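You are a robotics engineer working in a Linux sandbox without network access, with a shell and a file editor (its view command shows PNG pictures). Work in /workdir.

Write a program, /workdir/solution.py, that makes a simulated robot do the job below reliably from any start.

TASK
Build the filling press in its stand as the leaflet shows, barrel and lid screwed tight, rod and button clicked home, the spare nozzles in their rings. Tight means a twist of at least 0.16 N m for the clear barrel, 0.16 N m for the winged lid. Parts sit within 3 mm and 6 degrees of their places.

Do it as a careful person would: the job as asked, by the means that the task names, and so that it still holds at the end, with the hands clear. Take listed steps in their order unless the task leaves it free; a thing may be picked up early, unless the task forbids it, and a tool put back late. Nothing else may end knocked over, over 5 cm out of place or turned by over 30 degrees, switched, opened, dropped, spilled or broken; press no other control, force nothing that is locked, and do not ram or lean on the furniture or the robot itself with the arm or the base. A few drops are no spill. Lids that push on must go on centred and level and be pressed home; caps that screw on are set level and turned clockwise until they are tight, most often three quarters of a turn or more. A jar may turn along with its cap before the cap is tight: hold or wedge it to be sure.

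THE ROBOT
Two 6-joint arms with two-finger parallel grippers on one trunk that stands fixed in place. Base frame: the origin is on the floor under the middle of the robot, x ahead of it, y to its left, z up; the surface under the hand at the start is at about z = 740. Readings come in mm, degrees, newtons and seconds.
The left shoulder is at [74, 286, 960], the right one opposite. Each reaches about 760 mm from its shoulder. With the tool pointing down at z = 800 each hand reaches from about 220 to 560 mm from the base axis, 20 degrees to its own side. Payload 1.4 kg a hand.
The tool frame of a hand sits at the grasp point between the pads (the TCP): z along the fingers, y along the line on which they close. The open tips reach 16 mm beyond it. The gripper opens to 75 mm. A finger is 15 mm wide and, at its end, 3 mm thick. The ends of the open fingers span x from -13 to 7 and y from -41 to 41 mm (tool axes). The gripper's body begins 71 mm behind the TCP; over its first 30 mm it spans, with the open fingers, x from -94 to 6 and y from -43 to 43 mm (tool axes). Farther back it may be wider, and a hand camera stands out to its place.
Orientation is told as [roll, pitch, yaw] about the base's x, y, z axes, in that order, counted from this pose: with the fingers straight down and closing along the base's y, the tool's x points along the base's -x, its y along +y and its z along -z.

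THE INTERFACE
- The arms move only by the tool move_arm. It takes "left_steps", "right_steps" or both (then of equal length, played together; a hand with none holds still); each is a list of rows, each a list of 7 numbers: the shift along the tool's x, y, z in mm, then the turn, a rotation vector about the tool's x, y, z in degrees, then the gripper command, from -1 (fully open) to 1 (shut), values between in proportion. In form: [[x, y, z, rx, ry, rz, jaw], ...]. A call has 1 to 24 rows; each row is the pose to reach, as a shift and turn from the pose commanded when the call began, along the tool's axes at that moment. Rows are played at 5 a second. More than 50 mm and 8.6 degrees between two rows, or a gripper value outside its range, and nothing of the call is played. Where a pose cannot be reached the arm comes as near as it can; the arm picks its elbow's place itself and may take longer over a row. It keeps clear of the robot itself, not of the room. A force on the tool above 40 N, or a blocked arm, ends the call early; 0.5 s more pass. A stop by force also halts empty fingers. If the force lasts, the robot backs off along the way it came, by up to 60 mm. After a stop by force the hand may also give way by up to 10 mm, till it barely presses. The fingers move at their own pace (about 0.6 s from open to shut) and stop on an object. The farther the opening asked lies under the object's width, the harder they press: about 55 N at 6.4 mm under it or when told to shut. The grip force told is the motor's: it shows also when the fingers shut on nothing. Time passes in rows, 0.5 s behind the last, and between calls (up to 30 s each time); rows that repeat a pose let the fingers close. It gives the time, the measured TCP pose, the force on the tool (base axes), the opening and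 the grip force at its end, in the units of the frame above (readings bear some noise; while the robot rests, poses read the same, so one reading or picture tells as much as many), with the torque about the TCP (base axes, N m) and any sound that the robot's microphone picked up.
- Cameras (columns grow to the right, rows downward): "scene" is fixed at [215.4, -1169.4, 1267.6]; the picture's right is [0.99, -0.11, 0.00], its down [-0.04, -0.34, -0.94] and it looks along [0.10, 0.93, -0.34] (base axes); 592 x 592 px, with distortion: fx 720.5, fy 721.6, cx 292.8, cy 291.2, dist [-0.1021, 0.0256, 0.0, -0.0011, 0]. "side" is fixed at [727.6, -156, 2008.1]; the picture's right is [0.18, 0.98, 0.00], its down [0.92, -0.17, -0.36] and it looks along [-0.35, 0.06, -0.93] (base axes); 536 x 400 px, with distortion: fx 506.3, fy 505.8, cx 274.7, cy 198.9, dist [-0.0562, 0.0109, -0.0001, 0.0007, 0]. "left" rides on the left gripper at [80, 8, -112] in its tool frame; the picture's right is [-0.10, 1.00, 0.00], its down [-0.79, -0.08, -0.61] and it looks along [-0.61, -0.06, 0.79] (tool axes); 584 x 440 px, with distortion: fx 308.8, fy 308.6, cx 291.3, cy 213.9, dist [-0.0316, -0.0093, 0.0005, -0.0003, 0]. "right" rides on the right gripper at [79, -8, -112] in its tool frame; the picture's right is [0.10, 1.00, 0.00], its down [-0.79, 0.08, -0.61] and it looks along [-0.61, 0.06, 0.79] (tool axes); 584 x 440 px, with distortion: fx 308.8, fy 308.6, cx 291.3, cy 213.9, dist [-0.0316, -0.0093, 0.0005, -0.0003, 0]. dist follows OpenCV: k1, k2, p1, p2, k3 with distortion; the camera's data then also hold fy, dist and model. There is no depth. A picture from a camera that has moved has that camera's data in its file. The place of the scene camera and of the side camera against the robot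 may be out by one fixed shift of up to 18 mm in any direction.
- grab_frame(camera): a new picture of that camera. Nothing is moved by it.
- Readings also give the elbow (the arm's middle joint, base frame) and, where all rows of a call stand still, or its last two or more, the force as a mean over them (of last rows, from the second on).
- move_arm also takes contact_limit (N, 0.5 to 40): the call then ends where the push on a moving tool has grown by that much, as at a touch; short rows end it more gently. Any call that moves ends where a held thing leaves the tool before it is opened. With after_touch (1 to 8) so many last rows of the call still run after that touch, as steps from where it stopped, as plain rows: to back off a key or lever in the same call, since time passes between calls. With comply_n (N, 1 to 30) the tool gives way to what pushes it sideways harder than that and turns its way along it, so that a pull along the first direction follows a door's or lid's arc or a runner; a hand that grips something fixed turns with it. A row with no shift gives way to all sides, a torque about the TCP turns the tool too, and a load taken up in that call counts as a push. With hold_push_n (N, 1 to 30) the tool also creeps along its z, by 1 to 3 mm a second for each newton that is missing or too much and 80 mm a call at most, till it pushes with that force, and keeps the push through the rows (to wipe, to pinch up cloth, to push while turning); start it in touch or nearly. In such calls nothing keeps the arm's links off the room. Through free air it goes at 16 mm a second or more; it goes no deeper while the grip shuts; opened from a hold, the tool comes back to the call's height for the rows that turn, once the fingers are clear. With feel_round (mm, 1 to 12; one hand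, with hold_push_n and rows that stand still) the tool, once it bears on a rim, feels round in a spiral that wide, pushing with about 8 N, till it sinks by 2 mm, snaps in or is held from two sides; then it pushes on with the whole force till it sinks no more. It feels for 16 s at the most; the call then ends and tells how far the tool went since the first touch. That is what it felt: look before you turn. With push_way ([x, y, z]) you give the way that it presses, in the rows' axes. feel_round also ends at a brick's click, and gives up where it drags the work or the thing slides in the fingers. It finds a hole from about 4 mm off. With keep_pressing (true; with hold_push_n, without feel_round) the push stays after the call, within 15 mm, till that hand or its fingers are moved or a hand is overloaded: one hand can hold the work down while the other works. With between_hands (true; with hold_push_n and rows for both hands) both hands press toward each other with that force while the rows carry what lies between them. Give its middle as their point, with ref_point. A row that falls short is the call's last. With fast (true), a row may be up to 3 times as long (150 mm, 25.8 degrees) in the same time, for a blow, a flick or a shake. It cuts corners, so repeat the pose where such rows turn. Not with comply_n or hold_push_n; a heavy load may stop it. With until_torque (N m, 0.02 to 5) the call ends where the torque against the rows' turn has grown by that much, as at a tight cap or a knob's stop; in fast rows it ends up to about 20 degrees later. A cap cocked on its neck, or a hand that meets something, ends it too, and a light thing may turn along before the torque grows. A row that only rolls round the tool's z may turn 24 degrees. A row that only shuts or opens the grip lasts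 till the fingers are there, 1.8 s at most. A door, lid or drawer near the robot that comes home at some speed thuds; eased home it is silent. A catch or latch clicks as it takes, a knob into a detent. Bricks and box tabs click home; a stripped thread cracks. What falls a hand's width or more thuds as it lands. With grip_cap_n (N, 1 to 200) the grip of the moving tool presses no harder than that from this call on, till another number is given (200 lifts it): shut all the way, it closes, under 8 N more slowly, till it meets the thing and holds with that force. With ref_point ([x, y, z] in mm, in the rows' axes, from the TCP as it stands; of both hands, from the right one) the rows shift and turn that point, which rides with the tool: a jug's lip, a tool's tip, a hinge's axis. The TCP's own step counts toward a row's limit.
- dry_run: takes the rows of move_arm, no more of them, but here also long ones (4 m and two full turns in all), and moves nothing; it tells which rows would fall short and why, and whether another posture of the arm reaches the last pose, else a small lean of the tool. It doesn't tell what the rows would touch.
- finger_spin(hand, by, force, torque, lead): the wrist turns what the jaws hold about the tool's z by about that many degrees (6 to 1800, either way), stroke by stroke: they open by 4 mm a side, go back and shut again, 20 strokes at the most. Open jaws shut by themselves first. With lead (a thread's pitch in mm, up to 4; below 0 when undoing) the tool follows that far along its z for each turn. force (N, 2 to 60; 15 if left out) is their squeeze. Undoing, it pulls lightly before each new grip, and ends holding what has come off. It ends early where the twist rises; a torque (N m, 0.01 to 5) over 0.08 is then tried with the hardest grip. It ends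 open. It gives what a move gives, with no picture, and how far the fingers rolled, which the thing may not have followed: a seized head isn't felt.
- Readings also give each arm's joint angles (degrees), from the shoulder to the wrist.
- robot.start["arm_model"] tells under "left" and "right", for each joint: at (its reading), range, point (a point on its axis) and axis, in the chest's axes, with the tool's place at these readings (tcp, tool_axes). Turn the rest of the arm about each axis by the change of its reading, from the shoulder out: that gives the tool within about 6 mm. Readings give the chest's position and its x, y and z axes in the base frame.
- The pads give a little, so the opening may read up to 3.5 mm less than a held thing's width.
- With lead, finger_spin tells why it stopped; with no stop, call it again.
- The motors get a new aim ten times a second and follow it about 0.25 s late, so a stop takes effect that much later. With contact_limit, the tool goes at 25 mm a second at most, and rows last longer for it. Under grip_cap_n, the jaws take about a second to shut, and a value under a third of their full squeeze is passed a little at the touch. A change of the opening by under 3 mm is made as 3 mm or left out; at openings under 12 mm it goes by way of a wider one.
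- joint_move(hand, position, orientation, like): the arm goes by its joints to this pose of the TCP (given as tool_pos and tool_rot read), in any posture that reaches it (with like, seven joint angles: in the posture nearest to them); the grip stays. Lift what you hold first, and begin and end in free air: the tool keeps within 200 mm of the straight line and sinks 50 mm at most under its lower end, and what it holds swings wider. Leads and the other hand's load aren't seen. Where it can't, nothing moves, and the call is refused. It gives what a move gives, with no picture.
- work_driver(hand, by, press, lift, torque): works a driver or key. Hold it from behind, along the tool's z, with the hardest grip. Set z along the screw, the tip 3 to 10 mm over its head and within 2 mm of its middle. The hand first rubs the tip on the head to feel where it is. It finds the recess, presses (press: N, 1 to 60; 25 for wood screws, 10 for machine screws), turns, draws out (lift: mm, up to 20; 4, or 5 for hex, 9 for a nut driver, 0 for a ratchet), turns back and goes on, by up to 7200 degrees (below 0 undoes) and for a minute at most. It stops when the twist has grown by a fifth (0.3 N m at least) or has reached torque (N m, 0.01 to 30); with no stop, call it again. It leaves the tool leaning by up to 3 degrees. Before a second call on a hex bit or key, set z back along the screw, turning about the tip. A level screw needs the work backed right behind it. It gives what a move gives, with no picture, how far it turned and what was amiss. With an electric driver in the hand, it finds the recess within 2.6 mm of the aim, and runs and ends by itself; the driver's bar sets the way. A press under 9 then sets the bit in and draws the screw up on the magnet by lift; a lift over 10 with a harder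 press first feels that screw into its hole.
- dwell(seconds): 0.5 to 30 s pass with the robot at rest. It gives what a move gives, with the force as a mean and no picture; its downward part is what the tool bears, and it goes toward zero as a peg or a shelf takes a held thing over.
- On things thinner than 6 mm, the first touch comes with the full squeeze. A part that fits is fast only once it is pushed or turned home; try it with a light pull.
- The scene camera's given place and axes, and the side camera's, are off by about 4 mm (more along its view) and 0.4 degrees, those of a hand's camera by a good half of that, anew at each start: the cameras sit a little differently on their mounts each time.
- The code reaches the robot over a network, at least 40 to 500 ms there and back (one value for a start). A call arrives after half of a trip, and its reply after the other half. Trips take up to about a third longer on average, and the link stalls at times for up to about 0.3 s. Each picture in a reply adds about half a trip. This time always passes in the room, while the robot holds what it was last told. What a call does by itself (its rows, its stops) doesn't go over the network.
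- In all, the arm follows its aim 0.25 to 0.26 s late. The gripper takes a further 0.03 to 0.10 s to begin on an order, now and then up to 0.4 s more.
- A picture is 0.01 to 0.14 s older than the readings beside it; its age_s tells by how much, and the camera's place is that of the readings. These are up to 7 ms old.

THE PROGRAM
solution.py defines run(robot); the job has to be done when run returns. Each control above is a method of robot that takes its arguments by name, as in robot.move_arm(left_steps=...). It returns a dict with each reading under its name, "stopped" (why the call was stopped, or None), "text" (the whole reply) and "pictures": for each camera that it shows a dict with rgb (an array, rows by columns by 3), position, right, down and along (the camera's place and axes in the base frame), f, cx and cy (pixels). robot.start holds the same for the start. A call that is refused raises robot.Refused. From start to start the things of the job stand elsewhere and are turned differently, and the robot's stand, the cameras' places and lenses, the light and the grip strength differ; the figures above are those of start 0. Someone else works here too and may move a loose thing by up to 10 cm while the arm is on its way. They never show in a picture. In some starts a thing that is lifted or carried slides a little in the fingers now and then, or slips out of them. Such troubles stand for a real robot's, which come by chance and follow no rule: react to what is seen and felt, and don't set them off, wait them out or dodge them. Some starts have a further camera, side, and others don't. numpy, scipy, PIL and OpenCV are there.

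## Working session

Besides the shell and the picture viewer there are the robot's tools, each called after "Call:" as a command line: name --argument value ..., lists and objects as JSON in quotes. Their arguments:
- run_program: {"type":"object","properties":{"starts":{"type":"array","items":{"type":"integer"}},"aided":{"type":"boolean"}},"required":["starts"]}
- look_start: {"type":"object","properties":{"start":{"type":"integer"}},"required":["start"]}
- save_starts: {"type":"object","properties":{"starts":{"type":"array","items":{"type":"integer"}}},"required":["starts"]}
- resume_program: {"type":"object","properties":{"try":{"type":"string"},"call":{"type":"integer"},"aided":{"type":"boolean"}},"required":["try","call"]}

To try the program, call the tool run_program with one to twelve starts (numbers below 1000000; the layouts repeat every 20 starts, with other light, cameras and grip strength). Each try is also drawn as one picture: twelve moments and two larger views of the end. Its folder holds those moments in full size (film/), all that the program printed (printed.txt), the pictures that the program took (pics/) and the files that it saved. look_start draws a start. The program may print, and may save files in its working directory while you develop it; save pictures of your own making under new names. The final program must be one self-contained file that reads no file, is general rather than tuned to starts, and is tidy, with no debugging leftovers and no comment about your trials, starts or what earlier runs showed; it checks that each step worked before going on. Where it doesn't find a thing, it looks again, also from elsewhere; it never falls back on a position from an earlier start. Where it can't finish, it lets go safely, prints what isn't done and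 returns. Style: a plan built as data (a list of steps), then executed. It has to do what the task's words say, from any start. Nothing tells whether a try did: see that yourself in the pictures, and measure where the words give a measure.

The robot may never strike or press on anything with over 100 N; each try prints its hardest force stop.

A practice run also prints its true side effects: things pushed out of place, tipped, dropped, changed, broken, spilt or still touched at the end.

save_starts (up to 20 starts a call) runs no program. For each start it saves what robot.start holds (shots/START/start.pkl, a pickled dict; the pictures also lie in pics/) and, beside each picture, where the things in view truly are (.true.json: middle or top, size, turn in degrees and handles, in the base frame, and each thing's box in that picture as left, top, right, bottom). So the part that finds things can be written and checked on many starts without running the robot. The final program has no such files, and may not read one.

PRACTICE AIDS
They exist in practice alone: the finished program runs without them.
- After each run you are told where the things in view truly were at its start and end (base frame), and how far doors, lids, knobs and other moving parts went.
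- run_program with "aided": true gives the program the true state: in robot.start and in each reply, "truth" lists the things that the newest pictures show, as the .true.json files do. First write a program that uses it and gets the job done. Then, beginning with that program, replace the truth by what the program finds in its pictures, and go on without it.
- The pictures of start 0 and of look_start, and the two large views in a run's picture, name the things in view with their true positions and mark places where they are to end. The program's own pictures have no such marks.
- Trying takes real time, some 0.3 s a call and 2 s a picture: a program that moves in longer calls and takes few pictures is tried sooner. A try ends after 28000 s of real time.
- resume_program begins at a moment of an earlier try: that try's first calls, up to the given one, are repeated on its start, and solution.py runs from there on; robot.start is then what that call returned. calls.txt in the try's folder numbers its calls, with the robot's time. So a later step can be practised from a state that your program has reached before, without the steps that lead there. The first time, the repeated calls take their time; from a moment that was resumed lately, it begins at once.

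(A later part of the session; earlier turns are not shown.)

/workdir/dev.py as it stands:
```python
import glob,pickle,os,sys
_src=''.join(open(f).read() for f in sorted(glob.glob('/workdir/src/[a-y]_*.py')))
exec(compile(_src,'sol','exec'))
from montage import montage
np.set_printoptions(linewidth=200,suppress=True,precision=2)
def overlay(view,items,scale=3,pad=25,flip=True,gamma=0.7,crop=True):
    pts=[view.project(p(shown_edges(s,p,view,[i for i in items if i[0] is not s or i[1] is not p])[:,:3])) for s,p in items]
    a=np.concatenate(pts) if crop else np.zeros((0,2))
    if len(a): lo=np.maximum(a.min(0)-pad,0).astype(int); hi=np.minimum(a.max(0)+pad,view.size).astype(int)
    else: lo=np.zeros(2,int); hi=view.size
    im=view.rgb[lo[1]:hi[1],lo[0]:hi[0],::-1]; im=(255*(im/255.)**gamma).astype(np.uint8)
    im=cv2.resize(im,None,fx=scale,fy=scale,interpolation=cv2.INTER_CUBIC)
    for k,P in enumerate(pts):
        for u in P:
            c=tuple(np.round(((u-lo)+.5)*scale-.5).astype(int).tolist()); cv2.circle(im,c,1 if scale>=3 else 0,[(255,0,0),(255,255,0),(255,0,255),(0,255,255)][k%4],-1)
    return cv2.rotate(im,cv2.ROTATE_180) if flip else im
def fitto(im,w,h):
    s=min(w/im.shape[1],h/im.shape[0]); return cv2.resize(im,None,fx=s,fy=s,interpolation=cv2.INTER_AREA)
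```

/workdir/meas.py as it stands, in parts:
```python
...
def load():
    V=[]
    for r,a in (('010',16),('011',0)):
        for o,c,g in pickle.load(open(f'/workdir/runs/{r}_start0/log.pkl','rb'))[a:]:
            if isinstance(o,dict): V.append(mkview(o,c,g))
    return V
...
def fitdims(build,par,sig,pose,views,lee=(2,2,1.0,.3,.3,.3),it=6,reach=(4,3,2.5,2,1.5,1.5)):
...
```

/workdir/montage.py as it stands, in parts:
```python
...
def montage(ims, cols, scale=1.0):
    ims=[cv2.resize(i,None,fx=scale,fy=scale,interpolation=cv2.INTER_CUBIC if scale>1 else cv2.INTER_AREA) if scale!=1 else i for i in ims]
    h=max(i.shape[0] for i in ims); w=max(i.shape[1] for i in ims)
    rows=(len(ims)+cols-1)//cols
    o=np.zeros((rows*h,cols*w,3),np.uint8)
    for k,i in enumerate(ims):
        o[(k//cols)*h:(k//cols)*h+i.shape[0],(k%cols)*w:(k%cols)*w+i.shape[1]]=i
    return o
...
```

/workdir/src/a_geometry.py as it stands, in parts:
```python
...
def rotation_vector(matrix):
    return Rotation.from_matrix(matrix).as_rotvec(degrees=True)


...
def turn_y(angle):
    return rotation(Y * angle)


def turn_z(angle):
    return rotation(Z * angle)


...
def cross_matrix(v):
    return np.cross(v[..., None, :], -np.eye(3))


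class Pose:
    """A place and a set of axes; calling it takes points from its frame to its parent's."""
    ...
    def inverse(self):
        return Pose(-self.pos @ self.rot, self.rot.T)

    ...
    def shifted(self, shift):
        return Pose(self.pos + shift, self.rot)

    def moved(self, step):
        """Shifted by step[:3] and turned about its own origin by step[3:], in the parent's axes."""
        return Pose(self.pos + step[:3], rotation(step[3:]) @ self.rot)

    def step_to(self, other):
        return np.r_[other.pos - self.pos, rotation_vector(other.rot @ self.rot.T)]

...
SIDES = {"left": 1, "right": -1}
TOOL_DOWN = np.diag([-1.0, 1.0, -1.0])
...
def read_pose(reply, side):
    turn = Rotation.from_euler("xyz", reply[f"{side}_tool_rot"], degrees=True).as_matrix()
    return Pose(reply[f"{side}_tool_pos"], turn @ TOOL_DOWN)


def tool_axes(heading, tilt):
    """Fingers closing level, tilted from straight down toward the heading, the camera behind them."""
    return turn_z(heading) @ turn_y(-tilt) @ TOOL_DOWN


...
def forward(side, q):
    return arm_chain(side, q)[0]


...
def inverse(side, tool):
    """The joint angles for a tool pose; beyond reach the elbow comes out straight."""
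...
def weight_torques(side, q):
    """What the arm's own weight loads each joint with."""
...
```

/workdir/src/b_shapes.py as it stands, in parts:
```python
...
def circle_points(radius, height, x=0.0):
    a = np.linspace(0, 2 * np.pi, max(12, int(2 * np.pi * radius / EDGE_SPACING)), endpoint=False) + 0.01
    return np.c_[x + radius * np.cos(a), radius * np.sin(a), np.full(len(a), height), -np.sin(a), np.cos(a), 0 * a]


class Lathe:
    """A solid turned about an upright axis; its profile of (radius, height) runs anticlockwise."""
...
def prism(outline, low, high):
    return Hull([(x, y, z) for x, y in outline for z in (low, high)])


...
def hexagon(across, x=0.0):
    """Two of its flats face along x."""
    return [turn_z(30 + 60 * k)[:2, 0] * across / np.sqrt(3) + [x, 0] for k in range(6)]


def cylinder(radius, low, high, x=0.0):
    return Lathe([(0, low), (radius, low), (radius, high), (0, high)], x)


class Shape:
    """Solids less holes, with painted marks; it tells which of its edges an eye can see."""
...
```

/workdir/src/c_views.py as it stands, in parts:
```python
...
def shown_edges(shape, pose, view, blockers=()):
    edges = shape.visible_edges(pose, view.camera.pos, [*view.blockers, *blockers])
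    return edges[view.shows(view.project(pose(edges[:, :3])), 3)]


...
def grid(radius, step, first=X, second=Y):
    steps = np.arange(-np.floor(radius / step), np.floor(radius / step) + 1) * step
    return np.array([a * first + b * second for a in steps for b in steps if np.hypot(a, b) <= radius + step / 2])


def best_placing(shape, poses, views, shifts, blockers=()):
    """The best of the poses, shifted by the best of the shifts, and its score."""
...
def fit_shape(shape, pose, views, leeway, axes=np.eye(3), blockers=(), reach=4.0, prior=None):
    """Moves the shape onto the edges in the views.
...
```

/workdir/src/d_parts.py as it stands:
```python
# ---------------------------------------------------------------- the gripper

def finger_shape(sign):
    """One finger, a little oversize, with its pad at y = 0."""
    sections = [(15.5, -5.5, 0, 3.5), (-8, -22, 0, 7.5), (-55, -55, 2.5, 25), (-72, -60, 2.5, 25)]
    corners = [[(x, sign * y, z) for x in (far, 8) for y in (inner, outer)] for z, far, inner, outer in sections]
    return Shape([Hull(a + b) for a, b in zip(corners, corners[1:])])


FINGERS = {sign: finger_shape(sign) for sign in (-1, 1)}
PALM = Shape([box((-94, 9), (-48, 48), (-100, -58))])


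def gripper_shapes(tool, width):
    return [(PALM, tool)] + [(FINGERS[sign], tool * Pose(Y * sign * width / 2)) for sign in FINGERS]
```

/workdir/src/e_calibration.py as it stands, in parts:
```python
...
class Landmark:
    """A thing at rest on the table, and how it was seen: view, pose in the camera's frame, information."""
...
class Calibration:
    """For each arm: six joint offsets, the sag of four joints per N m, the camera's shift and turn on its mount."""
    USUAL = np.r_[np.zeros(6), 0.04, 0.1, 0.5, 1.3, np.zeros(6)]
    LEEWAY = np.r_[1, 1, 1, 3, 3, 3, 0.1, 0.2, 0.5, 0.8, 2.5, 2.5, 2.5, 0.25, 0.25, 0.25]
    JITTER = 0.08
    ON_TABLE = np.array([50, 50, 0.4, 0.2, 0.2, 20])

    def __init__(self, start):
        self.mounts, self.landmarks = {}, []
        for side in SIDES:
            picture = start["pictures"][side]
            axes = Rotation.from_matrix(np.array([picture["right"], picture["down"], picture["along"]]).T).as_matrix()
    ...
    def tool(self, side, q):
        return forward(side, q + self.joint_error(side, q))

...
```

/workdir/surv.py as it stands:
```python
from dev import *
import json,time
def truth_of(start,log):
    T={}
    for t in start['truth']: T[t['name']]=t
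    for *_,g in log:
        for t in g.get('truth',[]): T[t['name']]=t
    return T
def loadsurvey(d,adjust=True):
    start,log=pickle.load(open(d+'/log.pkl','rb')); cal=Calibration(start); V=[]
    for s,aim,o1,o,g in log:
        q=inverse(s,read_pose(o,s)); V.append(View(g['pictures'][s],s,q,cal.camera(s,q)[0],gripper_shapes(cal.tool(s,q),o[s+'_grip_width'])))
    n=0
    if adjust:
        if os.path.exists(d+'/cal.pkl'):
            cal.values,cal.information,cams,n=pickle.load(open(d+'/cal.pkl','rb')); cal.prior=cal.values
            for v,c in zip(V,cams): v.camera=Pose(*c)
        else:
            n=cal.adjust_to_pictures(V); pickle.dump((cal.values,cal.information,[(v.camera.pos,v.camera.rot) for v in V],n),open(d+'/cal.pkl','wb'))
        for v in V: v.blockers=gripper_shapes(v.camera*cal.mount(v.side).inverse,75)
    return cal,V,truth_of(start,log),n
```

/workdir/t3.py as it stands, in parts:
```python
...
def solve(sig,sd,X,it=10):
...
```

View /workdir/v/a.png

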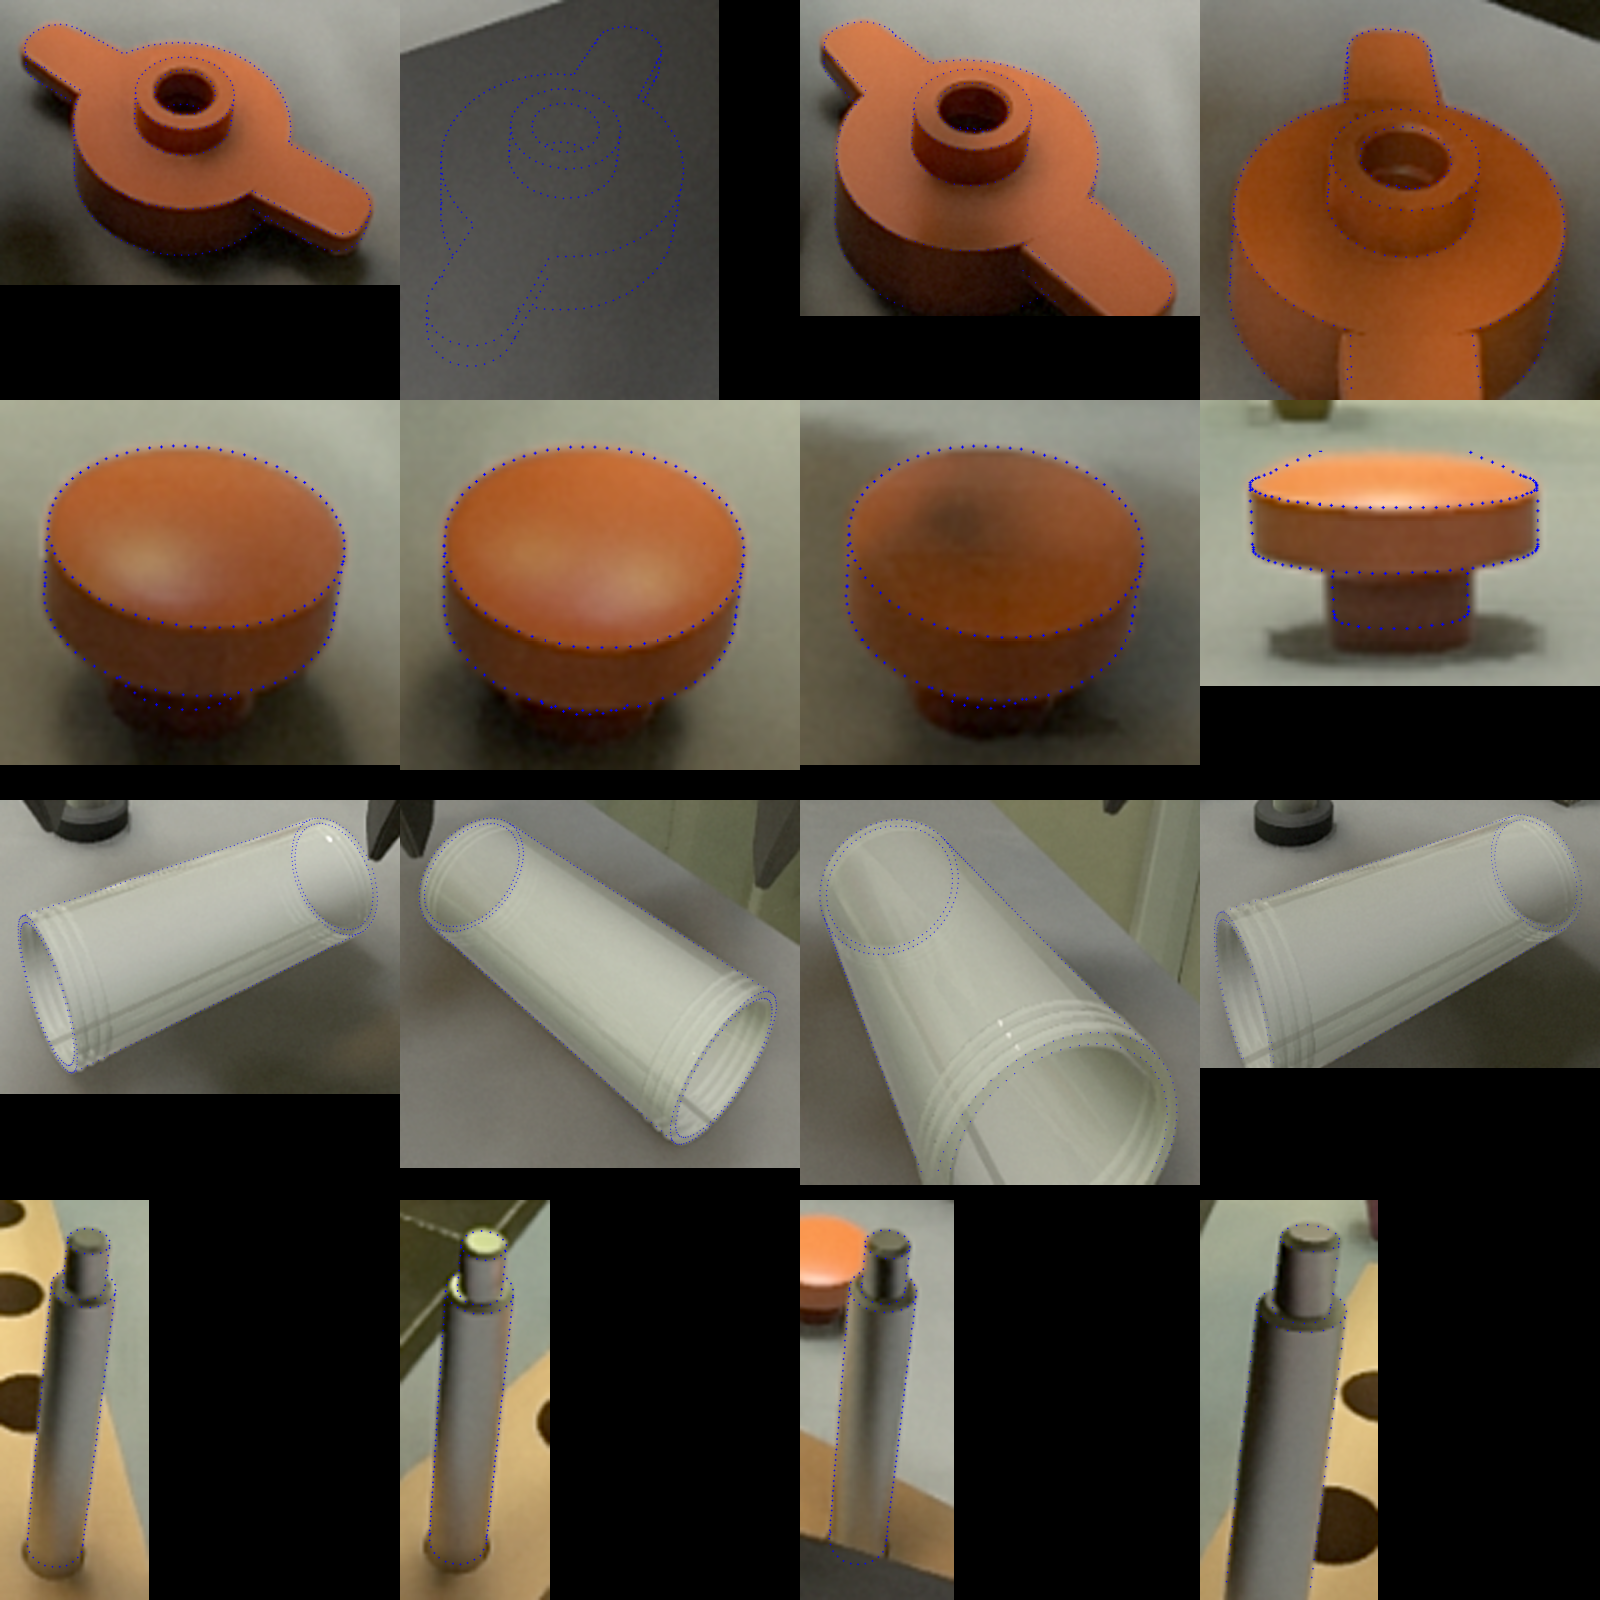

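```bash
cd /workdir; cat >> src/e_calibration.py <<'E'
E
python3 - <<'E'
s=open('/workdir/src/e_calibration.py').read().rstrip()+'''

    def add_landmark(self, shape, pose, views):
        """Notes how each of the views shows a thing that rests on the table."""
        landmark = Landmark(pose)
        self.landmarks.append(landmark)
        for view in views:
            self.add_sighting(landmark, view, fit_shape(shape, pose, [view], (3, 3, 3, 0.5, 0.5, 2), reach=3))
        return landmark

    def add_sighting(self, landmark, view, fit):
        if fit.match > 0.6 and fit.count > 40:
            landmark.sightings.append((view.side, view.q, view.camera.inverse * fit.pose, fit.information))

    def adjust_to_landmarks(self):
        size = len(self.values)
        poses = [mark.pose for mark in self.landmarks]
        stiffness = block_diag(self.information, *[np.diag(self.ON_TABLE ** -2.0)] * len(poses))
        for tolerance in (100, 30, 12, 12):
            away = np.concatenate([self.values - self.prior] + [m.pose.step_to(p) for m, p in zip(self.landmarks, poses)])
            normal, slope = stiffness.copy(), stiffness @ away
            for k, mark in enumerate(self.landmarks):
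                for side, q, relative, information in mark.sightings:
                    camera, by_joint, by_value = self.camera(side, q)
                    seen, lever = camera * relative, np.eye(6)
                    lever[:3, 3:] = -np.radians(cross_matrix(seen.pos - camera.pos))
                    shaken, depth = lever @ by_joint * self.JITTER, np.r_[seen.pos - camera.pos, 0, 0, 0] * 0.004
                    noise = shaken @ shaken.T + np.outer(depth, depth) + np.diag([0.05, 0.05, 0.05, 0.1, 0.1, 0.1])
                    weight = information @ np.linalg.inv(np.eye(6) + noise @ information)
                    miss = poses[k].step_to(seen)
                    weight /= 1 + miss @ weight @ miss / tolerance
                    rows = np.zeros((6, len(slope)))
                    rows[:, :size], rows[:, size + 6 * k:size + 6 * k + 6] = lever @ by_value, -np.eye(6)
                    normal += rows.T @ weight @ rows
                    slope += rows.T @ weight @ miss
            step = -np.linalg.solve(normal, slope)
            self.values = self.values + step[:size]
            poses = [pose.moved(own) for pose, own in zip(poses, step[size:].reshape(-1, 6))]
        for mark, pose in zip(self.landmarks, poses):
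            shift = mark.pose.step_to(pose)
            mark.pose = mark.pose.moved(shift * [1, 1, 0, 0, 0, 1])


'''
s=s.replace("USUAL = np.r_[np.zeros(6), 0.04, 0.1, 0.5, 1.3, np.zeros(6)]","USUAL = np.r_[np.zeros(6), 0.045, 0.04, 0.45, 0.85, np.zeros(6)]").replace("0.1, 0.2, 0.5, 0.8, 2.5","0.03, 0.06, 0.2, 0.4, 2.5")
open('/workdir/src/e_calibration.py','w').write(s)
E
rm runs/012*/cal.pkl
cat >> src/d_parts.py <<'E'
# ---------------------------------------------------------------- the kit; each shape stands on z = 0

POCKET_X, POCKET_FLOOR, RING_XS = -46.0, 44.0, {"green nozzle": 13.0, "pink nozzle": 55.0}
STAND = Shape(
    [box((-89.7, 89.7), (-44.7, 44.7), (3, 17)), box((POCKET_X - 34, POCKET_X + 34), (-34, 34), (16, POCKET_FLOOR)),
     prism(hexagon(58.5, POCKET_X), 43, 50), box((-10.3, 78), (-20, 20), (16, POCKET_FLOOR))],
    [prism(hexagon(51.2, POCKET_X), POCKET_FLOOR, 50.01), cylinder(13.7, 17, POCKET_FLOOR + 0.01, POCKET_X),
     *[cylinder(10.1, 17, POCKET_FLOOR + 0.01, x) for x in RING_XS.values()]],
    [circle_points(17.9, POCKET_FLOOR, x) for x in RING_XS.values()])
BLOCK_HOLES = (-66, -22, 22, 66)
BLOCK = Shape([box((-88, 88), (-25, 25), (0, 4)), box((-88, 88), (-20, 20), (3, 32))],
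              [cylinder(7 if x < -50 else 11, 4, 32.01, x) for x in BLOCK_HOLES])
NOZZLE = Shape([Lathe([(0, 0), (4, 0), (10.2, 24), (13.3, 24), (13.3, 38), (8.4, 38), (8.4, 24), (0, 24)])])
RING = Shape([prism(hexagon(50), 0, 15)], [cylinder(21, 3, 15.01), cylinder(10.3, -0.01, 3.01)])
BARREL = Shape([Lathe([(18.5, 0), (20.4, 0), (20.4, 100), (18.5, 100)])], clear=True)
PISTON = Shape([Lathe([(0, 0), (15.8, 0), (16.8, 1), (16.8, 10.3), (15.3, 11.5), (9, 11.5), (9, 22.7), (6.2, 22.7), (6.2, 11.5), (0, 11.5)])])
ROD = Shape([Lathe([(0, 0), (6, 0), (6, 98), (3.9, 98), (3.9, 108), (0, 108)])])
LID = Shape([Lathe([(21, 0), (24.6, 0), (24.6, 15), (11, 15), (11, 23), (6.7, 23), (6.7, 12), (21, 12)]),
             *[prism([(s * x, y) for x, w in ((22, 8), (41, 8), (44.5, 6.5), (46, 3)) for y in (-w, w)], 9.5, 15) for s in (-1, 1)]])
BUTTON = Shape([Lathe([(0, 0), (8.5, 0), (8.5, 14), (17, 14), (17, 23), (9, 24.5), (0, 25)])])


E
cat > t5.py <<'E'
from surv import *
import meas
cal,V,T,n=loadsurvey('runs/012_start0')
SH={'nozzle ring':RING,'winged lid':LID,'thumb button':BUTTON,'piston':PISTON,'plunger rod':ROD,'clear barrel':BARREL,'yellow nozzle':NOZZLE,'green nozzle':NOZZLE,'pink nozzle':NOZZLE,'press stand':STAND,'drying block':BLOCK}
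def tpose(t):
    P=Pose([*t['centre'][:2],t['foot_top_z'][0]],turn_z(t['yaw']))
    if 'barrel' in t['name']: P=Pose([*t['centre'][:2],760.4],turn_z(t['yaw'])@turn_y(90))*Pose([0,0,-50])
    return P
C=meas.load()
for v in C: v.camera=cal.camera(v.side,v.q)[0]; v.blockers=gripper_shapes(cal.tool(v.side,v.q),75)
def chk(tag):
  print(tag)
  for name,sh in SH.items():
    P=tpose(T[name]); out=[]
    vs=[v for v in C if v.name==name][:-2 if 'button' in name else None]
    for v in vs:
        p,_=best_placing(sh,[P],[v],grid(5,.7)); f=fit_shape(sh,p,[v],(5,5,5,.3,.3,1),prior=P)
        if f.match>.6: out.append(P.step_to(f.pose))
    if out: print(' ',name,len(out),np.mean(out,0)[:3],np.std(out,0)[:3])
chk('sift only')
for name,sh in SH.items():
    if 'block' in name: continue
    P=tpose(T[name]); p,s=best_placing(sh,[P.shifted(Z*z) for z in (-4,-2,0,2,4)],V,grid(5,1)); f=fit_shape(sh,p,V,(5,5,5,.3,.3,3)); print(name,round(s,2),round(f.match,2),P.step_to(f.pose))
    m=cal.add_landmark(sh,f.pose,V); m.pose=Pose([*f.pose.pos[:2],P.pos[2]],turn_z(P.step_to(f.pose)[5])@P.rot)
cal.adjust_to_landmarks(); print(cal.values.reshape(2,-1))
for m,name in zip(cal.landmarks,SH): print(name,len(m.sightings),tpose(T[name]).step_to(m.pose))
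for v in C: v.camera=cal.camera(v.side,v.q)[0]; v.blockers=gripper_shapes(cal.tool(v.side,v.q),75)
chk('anchored')
E
time python3 t5.py
```

```text
sift only
  nozzle ring 7 [ 1.48 -2.64 -3.8 ] [0.64 0.45 0.12]
  winged lid 6 [ 1.62 -3.15 -2.87] [0.45 0.17 0.49]
  thumb button 6 [ 1.02 -2.14 -5.22] [0.65 0.71 0.13]
  piston 3 [ 0.99 -2.31 -5.63] [0.23 0.44 0.29]
  plunger rod 6 [ 0.81 -1.05 -4.1 ] [0.96 1.09 0.91]
  clear barrel 3 [ 0.68 -1.24 -3.71] [0.27 0.69 1.55]
  yellow nozzle 6 [ 2.8  -0.29 -2.23] [0.84 1.19 1.15]
  green nozzle 6 [ 1.67 -1.51 -3.85] [1.14 0.95 1.01]
  press stand 4 [ 0.51  2.7  -5.19] [0.68 1.06 0.51]
nozzle ring 0.72 0.85 [ 0.83 -2.38 -4.75  0.14  0.   -0.49]
winged lid 0.59 0.59 [-0.3  -0.7  -0.51  0.09  0.13 -0.83]
thumb button 0.73 0.83 [ 1.62 -1.82 -3.84 -0.03  0.21 -0.02]
piston 0.58 0.75 [ 1.6  -2.79 -5.93 -0.2   0.03 -0.01]
plunger rod 0.47 0.71 [-0.    1.07  3.35  0.15  0.19  0.  ]
clear barrel 0.37 0.65 [ 1.   -2.85 -6.66 -0.06  0.53  0.39]
yellow nozzle 0.64 0.81 [ 2.73 -0.49 -4.65 -0.18  0.11  0.  ]
green nozzle 0.64 0.82 [ 2.62 -1.78 -5.68  0.04  0.47 -0.07]
pink nozzle 0.6 0.83 [ 1.6   0.2  -3.04 -0.06  0.11 -0.  ]
press stand 0.56 0.74 [ 2.28  3.16 -5.29  0.17  0.25  0.28]
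[[ 0.41  0.3  -0.7  -0.35  0.3  -2.95  0.03 -0.02  0.32  0.02 -2.77  1.1   4.52 -0.06 -0.27 -0.01]
 [ 0.36  0.65 -1.62  0.92  0.81 -4.5   0.03  0.02  0.48  0.79  2.39 -0.   -0.55  0.27 -0.06 -0.03]]
nozzle ring 6 [ 0.68 -2.57  0.    0.    0.   -0.48]
winged lid 3 [-0.78 -4.04  0.    0.    0.   -0.58]
thumb button 10 [ 1.15 -1.86  0.    0.    0.    2.63]
piston 13 [ 0.95 -2.58  0.    0.    0.    1.59]
plunger rod 3 [-2.49  5.52  0.    0.    0.   -6.27]
clear barrel 12 [ 0.8  -2.3   0.   -0.   -0.    0.43]
yellow nozzle 7 [ 2.35 -0.07  0.    0.    0.    1.12]
green nozzle 9 [ 1.7  -1.58  0.    0.    0.    1.75]
pink nozzle 5 [1.35 0.55 0.   0.   0.   0.71]
press stand 17 [1.6  3.36 0.   0.   0.   0.2 ]
anchored
  nozzle ring 7 [ 2.65 -1.63 -0.11] [0.65 0.56 0.54]
  winged lid 6 [ 2.75 -2.73  0.17] [0.62 0.47 0.38]
  thumb button 6 [ 1.09 -0.61 -0.45] [0.75 0.84 0.39]
  piston 6 [ 1.84 -2.05 -0.48] [0.53 1.43 0.62]
  plunger rod 7 [ 1.04 -0.35 -1.27] [1.23 1.07 1.1 ]
  clear barrel 7 [ 2.16 -2.22 -1.13] [0.73 1.39 0.47]
  yellow nozzle 7 [ 2.98 -0.13  0.95] [0.72 1.45 1.91]
  green nozzle 7 [ 1.81 -1.81  0.31] [0.95 1.26 1.85]
  press stand 12 [ 1.3   3.99 -0.18] [0.81 1.13 0.82]
real	0m27.033s
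user	0m28.016s
sys	0m1.003s
```

```bash
cd /workdir; cat > t6.py <<'E'
exec(open('t5.py').read().replace("chk('sift only')","").replace("chk('anchored')","").replace("print(","(lambda *a:0)("))
from meas import fitdims,show
def stand(hx,wo,wi,top,floor,hole,bs,gx,px,rr,rh,nt,nw,n0,n1,bl,bw,bt,b0):
    return Shape([box((-bl,bl),(-bw,bw),(b0,bt)),box((hx-bs,hx+bs),(-bs,bs),(bt-1,floor)),prism(hexagon(wo,hx),floor-1,top),box((n0,n1),(-nw,nw),(bt-1,nt))],
      [prism(hexagon(wi,hx),floor,top+.01),cylinder(hole,bt,floor+.01,hx),cylinder(rh,bt,nt+.01,gx),cylinder(rh,bt,nt+.01,px)],[circle_points(rr,nt,gx),circle_points(rr,nt,px)])
par=dict(hx=-46,wo=58.5,wi=51.2,top=50,floor=44,hole=13.7,bs=34,gx=13,px=55,rr=17.9,rh=10.1,nt=44,nw=20,n0=-10.3,n1=78,bl=89.7,bw=44.7,bt=17,b0=3)
vs=[v for v in C if v.name=='press stand']
sh,ps=fitdims(stand,par,{'top':.001},cal.landmarks[-1].pose,vs,lee=(1,1,1,.3,.3,.3),it=4,reach=(3,2,1.5))
ims=[fitto(overlay(v,[(sh,p)],scale=4,pad=15),800,500) for v,p in list(zip(vs,ps))[-4:-2]]
def block(a,b,t,c,d,h,r0,r1,x0,x1,x2,x3): return Shape([box((-a,a),(-b,b),(0,t)),box((-c,c),(-d,d),(t-1,h))],[cylinder(r,4,h+.01,x) for r,x in ((r0,x0),(r1,x1),(r1,x2),(r1,x3))])
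P=tpose(T['drying block']).shifted([1,-.5,0]); vs=[v for v in V if len(shown_edges(BLOCK,P,v))>400]
sh,ps=fitdims(block,dict(a=88,b=25,t=4,c=85,d=21,h=32,r0=7,r1=10,x0=66,x1=22,x2=-22,x3=-66),{},P,vs,lee=(1,1,1,.3,.3,.5),it=5,reach=(5,4,3,2,1.5))
ims+=[fitto(overlay(v,[(sh,p)],scale=4,pad=15),800,500) for v,p in list(zip(vs,ps))[:2]]
cv2.imwrite('v/a.png',montage(ims,2))
E
time python3 t6.py
```

```text
hx=-46.27±0.10 wo=58.41±0.09 wi=51.18±0.08 top=50.00±0.00 floor=44.02±0.02 hole=13.82±0.03 bs=34.00±0.05 gx=12.77±0.09 px=54.83±0.11 rr=17.88±0.03 rh=10.24±0.03 nt=44.08±0.03 nw=20.02±0.03 n0=-10.28±0.09 n1=77.85±0.14 bl=89.63±0.15 bw=44.81±0.06 bt=17.20±0.07 b0=2.78±0.10
match [0.94 0.93 0.9  0.94 0.9  0.87 0.88 0.93 0.9  0.91 0.93 0.88]
dpos [[-0.8 -0.3 -0.6  0.3 -0.1 -0.4 -1.8 -0.1  1.4  0.5  0.6 -0.5]
 [-0.7  0.4  2.1 -0.8  2.1  1.1 -0.1  1.8  0.9  2.   0.7 -0.4]
 [ 0.2 -0.3 -0.6 -0.6 -0.6  0.3  1.   0.7 -1.3 -1.1 -1.2 -1. ]] rrrrrlllrrrl
a=89.87±0.25 b=24.74±0.06 t=0.49±0.28 c=88.61±0.22 d=20.25±0.05 h=29.81±0.25 r0=6.61±0.20 r1=10.01±0.06 x0=66.16±0.36 x1=21.90±0.22 x2=-22.24±0.21 x3=-66.63±0.23
match [0.96 0.79 0.95 0.94 0.98]
dpos [[-1.2 -2.   0.4 -0.3  0. ]
 [ 0.8 -0.3 -1.1 -0.4 -0.5]
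 [ 0.4  1.9 -1.5 -1.9 -1.1]] llrrr
real	0m37.781s
user	0m37.086s
sys	0m0.795s
```

View /workdir/v/a.png

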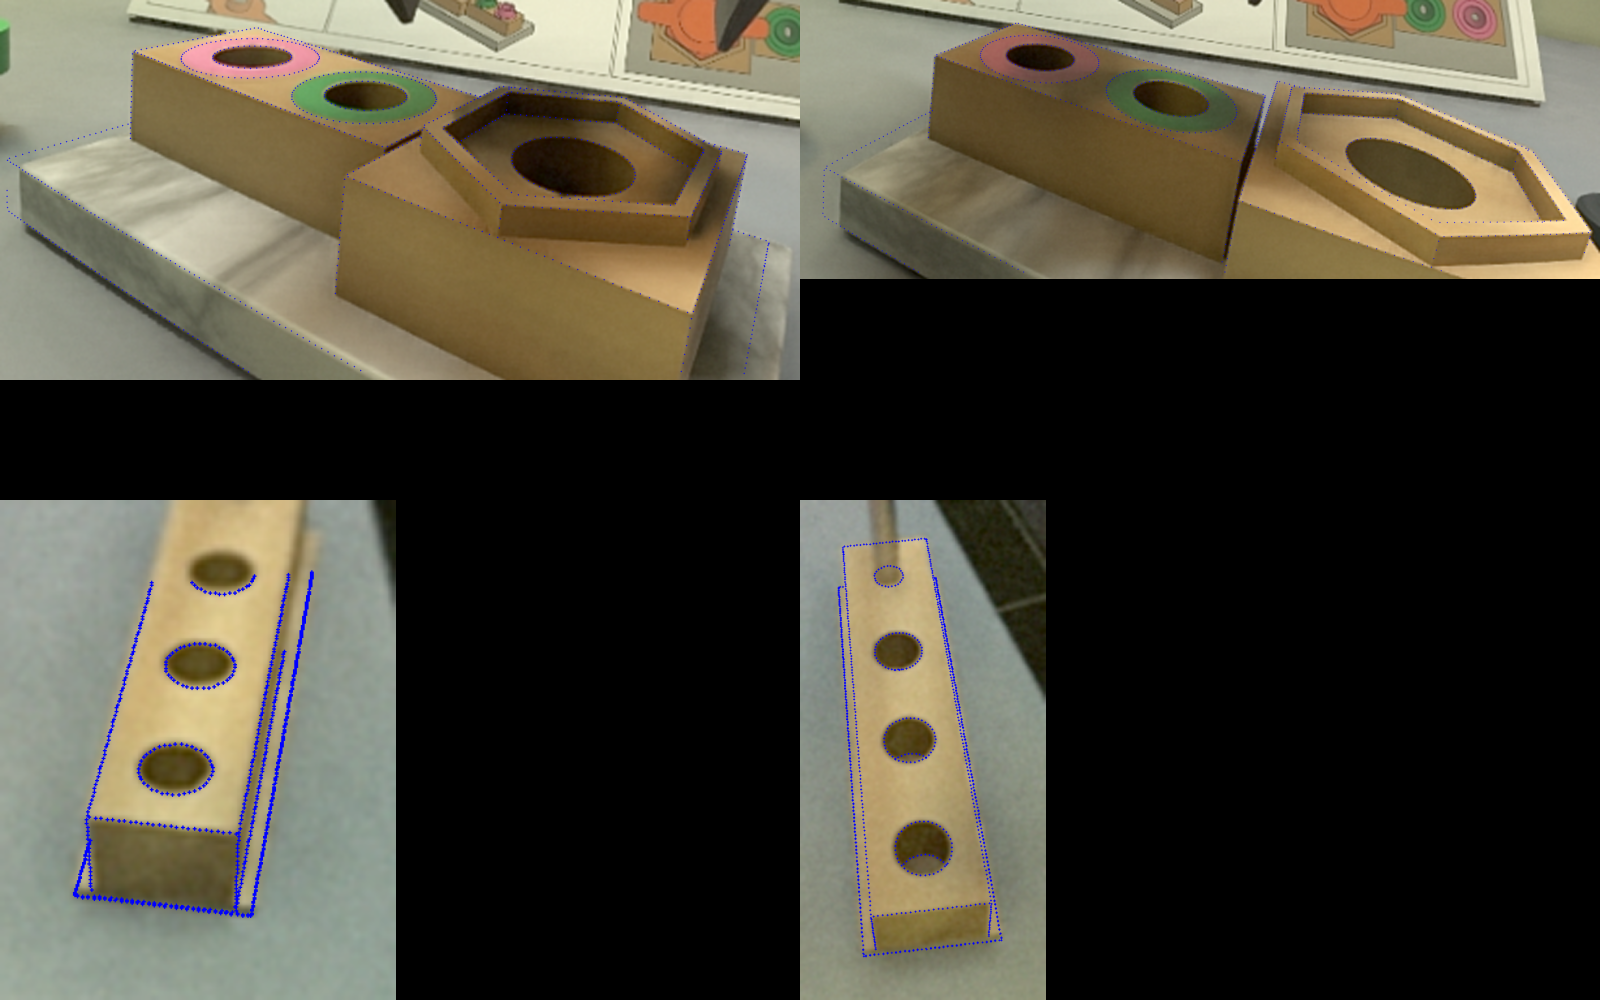

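```bash
cd /workdir; python3 - <<'E'
s=open('src/d_parts.py').read()
s=s.replace('-46.0, 44.0, {"green nozzle": 13.0, "pink nozzle": 55.0}','-51.0, 44.0, {"green nozzle": 8.0, "pink nozzle": 50.0}').replace("box((-10.3, 78)","box((-15, 73)").replace("cylinder(13.7,","cylinder(13.8,").replace("cylinder(10.1,","cylinder(10.2,")
a=s.index("BLOCK_HOLES"); b=s.index("NOZZLE = ")
s=s[:a]+'''ROD_HOLE = np.array([66.0, 0, 4])
BLOCK = Shape([box((-88, 88), (-25, 25), (0, 4)), box((-88, 88), (-20, 20), (3, 32))],
              [cylinder(6.6, 4, 32.01, ROD_HOLE[0]), *[cylinder(10, 4, 32.01, x) for x in (-66, -22, 22)]])
'''+s[b:]
open('src/d_parts.py','w').write(s)
E
wc -l src/*; cat src/d_parts.py | sed -n 1,60p; cat > t7.py <<'E'
from surv import *
# friction / lag statistics from the survey moves
R=[]
for s in range(10):
    start,log=pickle.load(open(f'runs/012_start{s}/log.pkl','rb'))
    for side in SIDES:
        L=[l for l in log if l[0]==side]; A=np.array([l[1] for l in L]); Q=np.array([inverse(side,read_pose(l[3],side)) for l in L]); Q1=np.array([inverse(side,read_pose(l[2],side)) for l in L])
        d=np.diff(A,axis=0); e=(Q-A)[1:]; G=np.array([weight_torques(side,a) for a in A])[1:]
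        out=[]
        for j in range(6):
            ok=abs(d[:,j])>3; M=np.c_[np.sign(d[ok,j]),np.ones(ok.sum())]; x=np.linalg.lstsq(M,e[ok,j],rcond=None)[0]; out.append((*x,(M@x-e[ok,j]).std()))
        out=np.array(out); print(s,side[0],'lag',out[:,0],'bias',out[:,1],'res',out[:,2],'creep',abs(Q-Q1).mean(0))
E
python3 t7.py
```

```text
  194 src/a_geometry.py
  145 src/b_shapes.py
  147 src/c_views.py
   39 src/d_parts.py
  199 src/e_calibration.py
  724 total
# ---------------------------------------------------------------- the gripper

def finger_shape(sign):
    """One finger, a little oversize, with its pad at y = 0."""
    sections = [(15.5, -5.5, 0, 3.5), (-8, -22, 0, 7.5), (-55, -55, 2.5, 25), (-72, -60, 2.5, 25)]
    corners = [[(x, sign * y, z) for x in (far, 8) for y in (inner, outer)] for z, far, inner, outer in sections]
    return Shape([Hull(a + b) for a, b in zip(corners, corners[1:])])


FINGERS = {sign: finger_shape(sign) for sign in (-1, 1)}
PALM = Shape([box((-94, 9), (-48, 48), (-100, -58))])


def gripper_shapes(tool, width):
    return [(PALM, tool)] + [(FINGERS[sign], tool * Pose(Y * sign * width / 2)) for sign in FINGERS]


# ---------------------------------------------------------------- the kit; each shape stands on z = 0

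POCKET_X, POCKET_FLOOR, RING_XS = -51.0, 44.0, {"green nozzle": 8.0, "pink nozzle": 50.0}
STAND = Shape(
    [box((-89.7, 89.7), (-44.7, 44.7), (3, 17)), box((POCKET_X - 34, POCKET_X + 34), (-34, 34), (16, POCKET_FLOOR)),
     prism(hexagon(58.5, POCKET_X), 43, 50), box((-15, 73), (-20, 20), (16, POCKET_FLOOR))],
    [prism(hexagon(51.2, POCKET_X), POCKET_FLOOR, 50.01), cylinder(13.8, 17, POCKET_FLOOR + 0.01, POCKET_X),
     *[cylinder(10.2, 17, POCKET_FLOOR + 0.01, x) for x in RING_XS.values()]],
    [circle_points(17.9, POCKET_FLOOR, x) for x in RING_XS.values()])
ROD_HOLE = np.array([66.0, 0, 4])
BLOCK = Shape([box((-88, 88), (-25, 25), (0, 4)), box((-88, 88), (-20, 20), (3, 32))],
              [cylinder(6.6, 4, 32.01, ROD_HOLE[0]), *[cylinder(10, 4, 32.01, x) for x in (-66, -22, 22)]])
NOZZLE = Shape([Lathe([(0, 0), (4, 0), (10.2, 24), (13.3, 24), (13.3, 38), (8.4, 38), (8.4, 24), (0, 24)])])
RING = Shape([prism(hexagon(50), 0, 15)], [cylinder(21, 3, 15.01), cylinder(10.3, -0.01, 3.01)])
BARREL = Shape([Lathe([(18.5, 0), (20.4, 0), (20.4, 100), (18.5, 100)])], clear=True)
PISTON = Shape([Lathe([(0, 0), (15.8, 0), (16.8, 1), (16.8, 10.3), (15.3, 11.5), (9, 11.5), (9, 22.7), (6.2, 22.7), (6.2, 11.5), (0, 11.5)])])
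ROD = Shape([Lathe([(0, 0), (6, 0), (6, 98), (3.9, 98), (3.9, 108), (0, 108)])])
LID = Shape([Lathe([(21, 0), (24.6, 0), (24.6, 15), (11, 15), (11, 23), (6.7, 23), (6.7, 12), (21, 12)]),
             *[prism([(s * x, y) for x, w in ((22, 8), (41, 8), (44.5, 6.5), (46, 3)) for y in (-w, w)], 9.5, 15) for s in (-1, 1)]])
BUTTON = Shape([Lathe([(0, 0), (8.5, 0), (8.5, 14), (17, 14), (17, 23), (9, 24.5), (0, 25)])])


0 l lag [-0.02 -0.29 -0.3   0.01 -0.15 -0.18] bias [ 0.02  0.02 -0.03  0.04 -0.02  0.01] res [0.08 0.11 0.18 0.2  0.12 0.11] creep [0.06 0.04 0.06 0.06 0.11 0.09]
0 r lag [-0.07 -0.33 -0.33  0.06 -0.1  -0.07] bias [0.03 0.02 0.09 0.02 0.03 0.06] res [0.06 0.18 0.12 0.21 0.16 0.08] creep [0.08 0.03 0.08 0.08 0.07 0.08]
1 l lag [-0.12 -0.3  -0.28 -0.08 -0.17 -0.2 ] bias [ 0.01 -0.04  0.06  0.02  0.02  0.01] res [0.03 0.14 0.2  0.25 0.09 0.13] creep [0.05 0.07 0.08 0.08 0.08 0.09]
1 r lag [-0.1  -0.31 -0.29 -0.04 -0.28 -0.14] bias [ 0.02  0.02 -0.03  0.05 -0.02  0.09] res [0.09 0.21 0.23 0.23 0.15 0.1 ] creep [0.05 0.04 0.07 0.05 0.07 0.06]
2 l lag [-0.1  -0.24 -0.25 -0.06 -0.18 -0.17] bias [ 0.05  0.09 -0.08  0.    0.1   0.04] res [0.07 0.14 0.13 0.15 0.07 0.1 ] creep [0.04 0.06 0.07 0.08 0.09 0.06]
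2 r lag [-0.09 -0.23 -0.25 -0.07 -0.32 -0.22] bias [ 0.05  0.03  0.01 -0.13  0.04 -0.03] res [0.08 0.12 0.18 0.3  0.08 0.14] creep [0.06 0.05 0.08 0.12 0.05 0.07]
3 l lag [-0.06 -0.24 -0.22 -0.02 -0.21 -0.16] bias [ 0.05  0.04 -0.05  0.02  0.08  0.03] res [0.06 0.15 0.15 0.15 0.12 0.1 ] creep [0.06 0.05 0.04 0.06 0.05 0.08]
3 r lag [-0.1  -0.21 -0.21 -0.04 -0.21 -0.22] bias [ 0.04  0.03 -0.   -0.06  0.08  0.09] res [0.05 0.14 0.16 0.28 0.13 0.14] creep [0.04 0.06 0.08 0.07 0.1  0.05]
4 l lag [-0.06 -0.37 -0.33 -0.03 -0.18 -0.25] bias [-0.   -0.05  0.04  0.01 -0.07 -0.02] res [0.1  0.16 0.22 0.36 0.16 0.22] creep [0.08 0.05 0.07 0.09 0.08 0.07]
4 r lag [-0.01 -0.29 -0.17  0.04 -0.09 -0.11] bias [ 0.01  0.04  0.09 -0.01 -0.02 -0.01] res [0.07 0.11 0.17 0.2  0.11 0.14] creep [0.07 0.07 0.11 0.09 0.06 0.05]
5 l lag [-0.05 -0.28 -0.27 -0.02 -0.11 -0.15] bias [-0.01 -0.01  0.04 -0.01 -0.05 -0.03] res [0.08 0.15 0.14 0.26 0.18 0.11] creep [0.04 0.04 0.04 0.06 0.09 0.05]
5 r lag [-0.13 -0.31 -0.28 -0.06 -0.19 -0.14] bias [ 0.03  0.08 -0.05  0.05  0.08  0.09] res [0.08 0.15 0.19 0.28 0.1  0.08] creep [0.03 0.04 0.05 0.06 0.05 0.06]
6 l lag [-0.12 -0.24 -0.15  0.09 -0.17 -0.18] bias [ 0.02 -0.01 -0.   -0.05 -0.04  0.05] res [0.09 0.17 0.07 0.19 0.13 0.17] creep [0.05 0.06 0.08 0.09 0.08 0.05]
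6 r lag [-0.07 -0.29 -0.24 -0.   -0.11 -0.14] bias [ 0.02  0.02 -0.04  0.03  0.06  0.04] res [0.08 0.14 0.11 0.2  0.13 0.12] creep [0.07 0.05 0.07 0.07 0.07 0.05]
7 l lag [-0.03 -0.29 -0.34 -0.09 -0.25 -0.2 ] bias [ 0.01  0.03  0.03 -0.01 -0.03  0.01] res [0.09 0.19 0.17 0.26 0.21 0.15] creep [0.03 0.02 0.03 0.04 0.04 0.05]
7 r lag [-0.07 -0.29 -0.25 -0.09 -0.2  -0.17] bias [-0.    0.06 -0.    0.   -0.04 -0.03] res [0.09 0.12 0.14 0.2  0.17 0.07] creep [0.07 0.04 0.1  0.08 0.09 0.09]
8 l lag [-0.1  -0.27 -0.15 -0.03 -0.17 -0.11] bias [ 0.06  0.    0.01 -0.06 -0.03  0.07] res [0.06 0.16 0.17 0.2  0.12 0.18] creep [0.06 0.09 0.14 0.09 0.04 0.06]
8 r lag [-0.1  -0.32 -0.21  0.02 -0.14 -0.12] bias [ 0.05  0.01 -0.03  0.03  0.08  0.06] res [0.06 0.12 0.18 0.26 0.15 0.11] creep [0.05 0.05 0.12 0.08 0.06 0.07]
9 l lag [-0.11 -0.28 -0.16  0.06 -0.16 -0.13] bias [ 0.03 -0.03  0.06 -0.   -0.   -0.01] res [0.05 0.13 0.12 0.16 0.12 0.11] creep [0.07 0.11 0.17 0.11 0.07 0.1 ]
9 r lag [-0.12 -0.31 -0.24  0.01 -0.07 -0.15] bias [ 0.04  0.03 -0.08  0.1   0.02 -0.03] res [0.07 0.12 0.15 0.33 0.11 0.11] creep [0.1  0.07 0.09 0.07 0.06 0.07]
```

```bash
cd /workdir; cat > x_fric.py <<'E'
import pickle
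def run(robot):
    side='right'; log=[]
    def jump(side,q):
        p=forward(side,q)
        return robot.joint_move(hand=side,position=p.pos.tolist(),orientation=Rotation.from_matrix(p.rot@TOOL_DOWN).as_euler('xyz',degrees=True).tolist(),like=np.insert(q,2,0).tolist())
    jump('left',inverse('left',Pose([300,380,1000],tool_axes(0,0))))
    q0=inverse(side,Pose([430,-100,950],tool_axes(25,35))); aim=q0.copy(); jump(side,q0)
    def play(aims,tag):
        nonlocal aim
        base=forward(side,aim); rows=[]
        for a in aims:
            r=base.inverse*forward(side,a); rows.append([*r.pos.tolist(),*rotation_vector(r.rot).tolist(),-1.0])
        o=robot.move_arm(right_steps=rows); aim=np.array(aims[-1]); log.append((tag,o['time_s'],aim-q0,inverse(side,read_pose(o,side))-q0,o['right_ft_force']))
    def wait(t):
        o=robot.dwell(seconds=t); log.append(('wait',o['time_s'],aim-q0,inverse(side,read_pose(o,side))-q0,o['right_ft_force']))
    for k in np.r_[np.arange(1,9),np.arange(7,-5,-1)]: play([q0+0.2*k],'step')
    wait(1);wait(3);wait(10)
    for d in (2,-2):
        a=aim.copy(); play([a+d*k/8 for k in range(1,9)],'ramp'); wait(.5); wait(1)
    for d in (2,-2):
        a=aim.copy(); play([a+d*k/2 for k in range(1,3)],'quick'); wait(.5)
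    # dither
    for d in (1,-1,.3):
        a=aim+d; play([a+s*m for m in (1.0,.8,.6,.4,.2) for s in (1,-1)]+[a],'dither'); wait(.5)
    for l in log: print(l[0],round(l[1],1),np.round(l[2][0],2),np.round(l[3]-l[2],2),np.round(l[4],1))
E
cat src/a_geometry.py x_fric.py > solution.py
```

```text
(no output)
```

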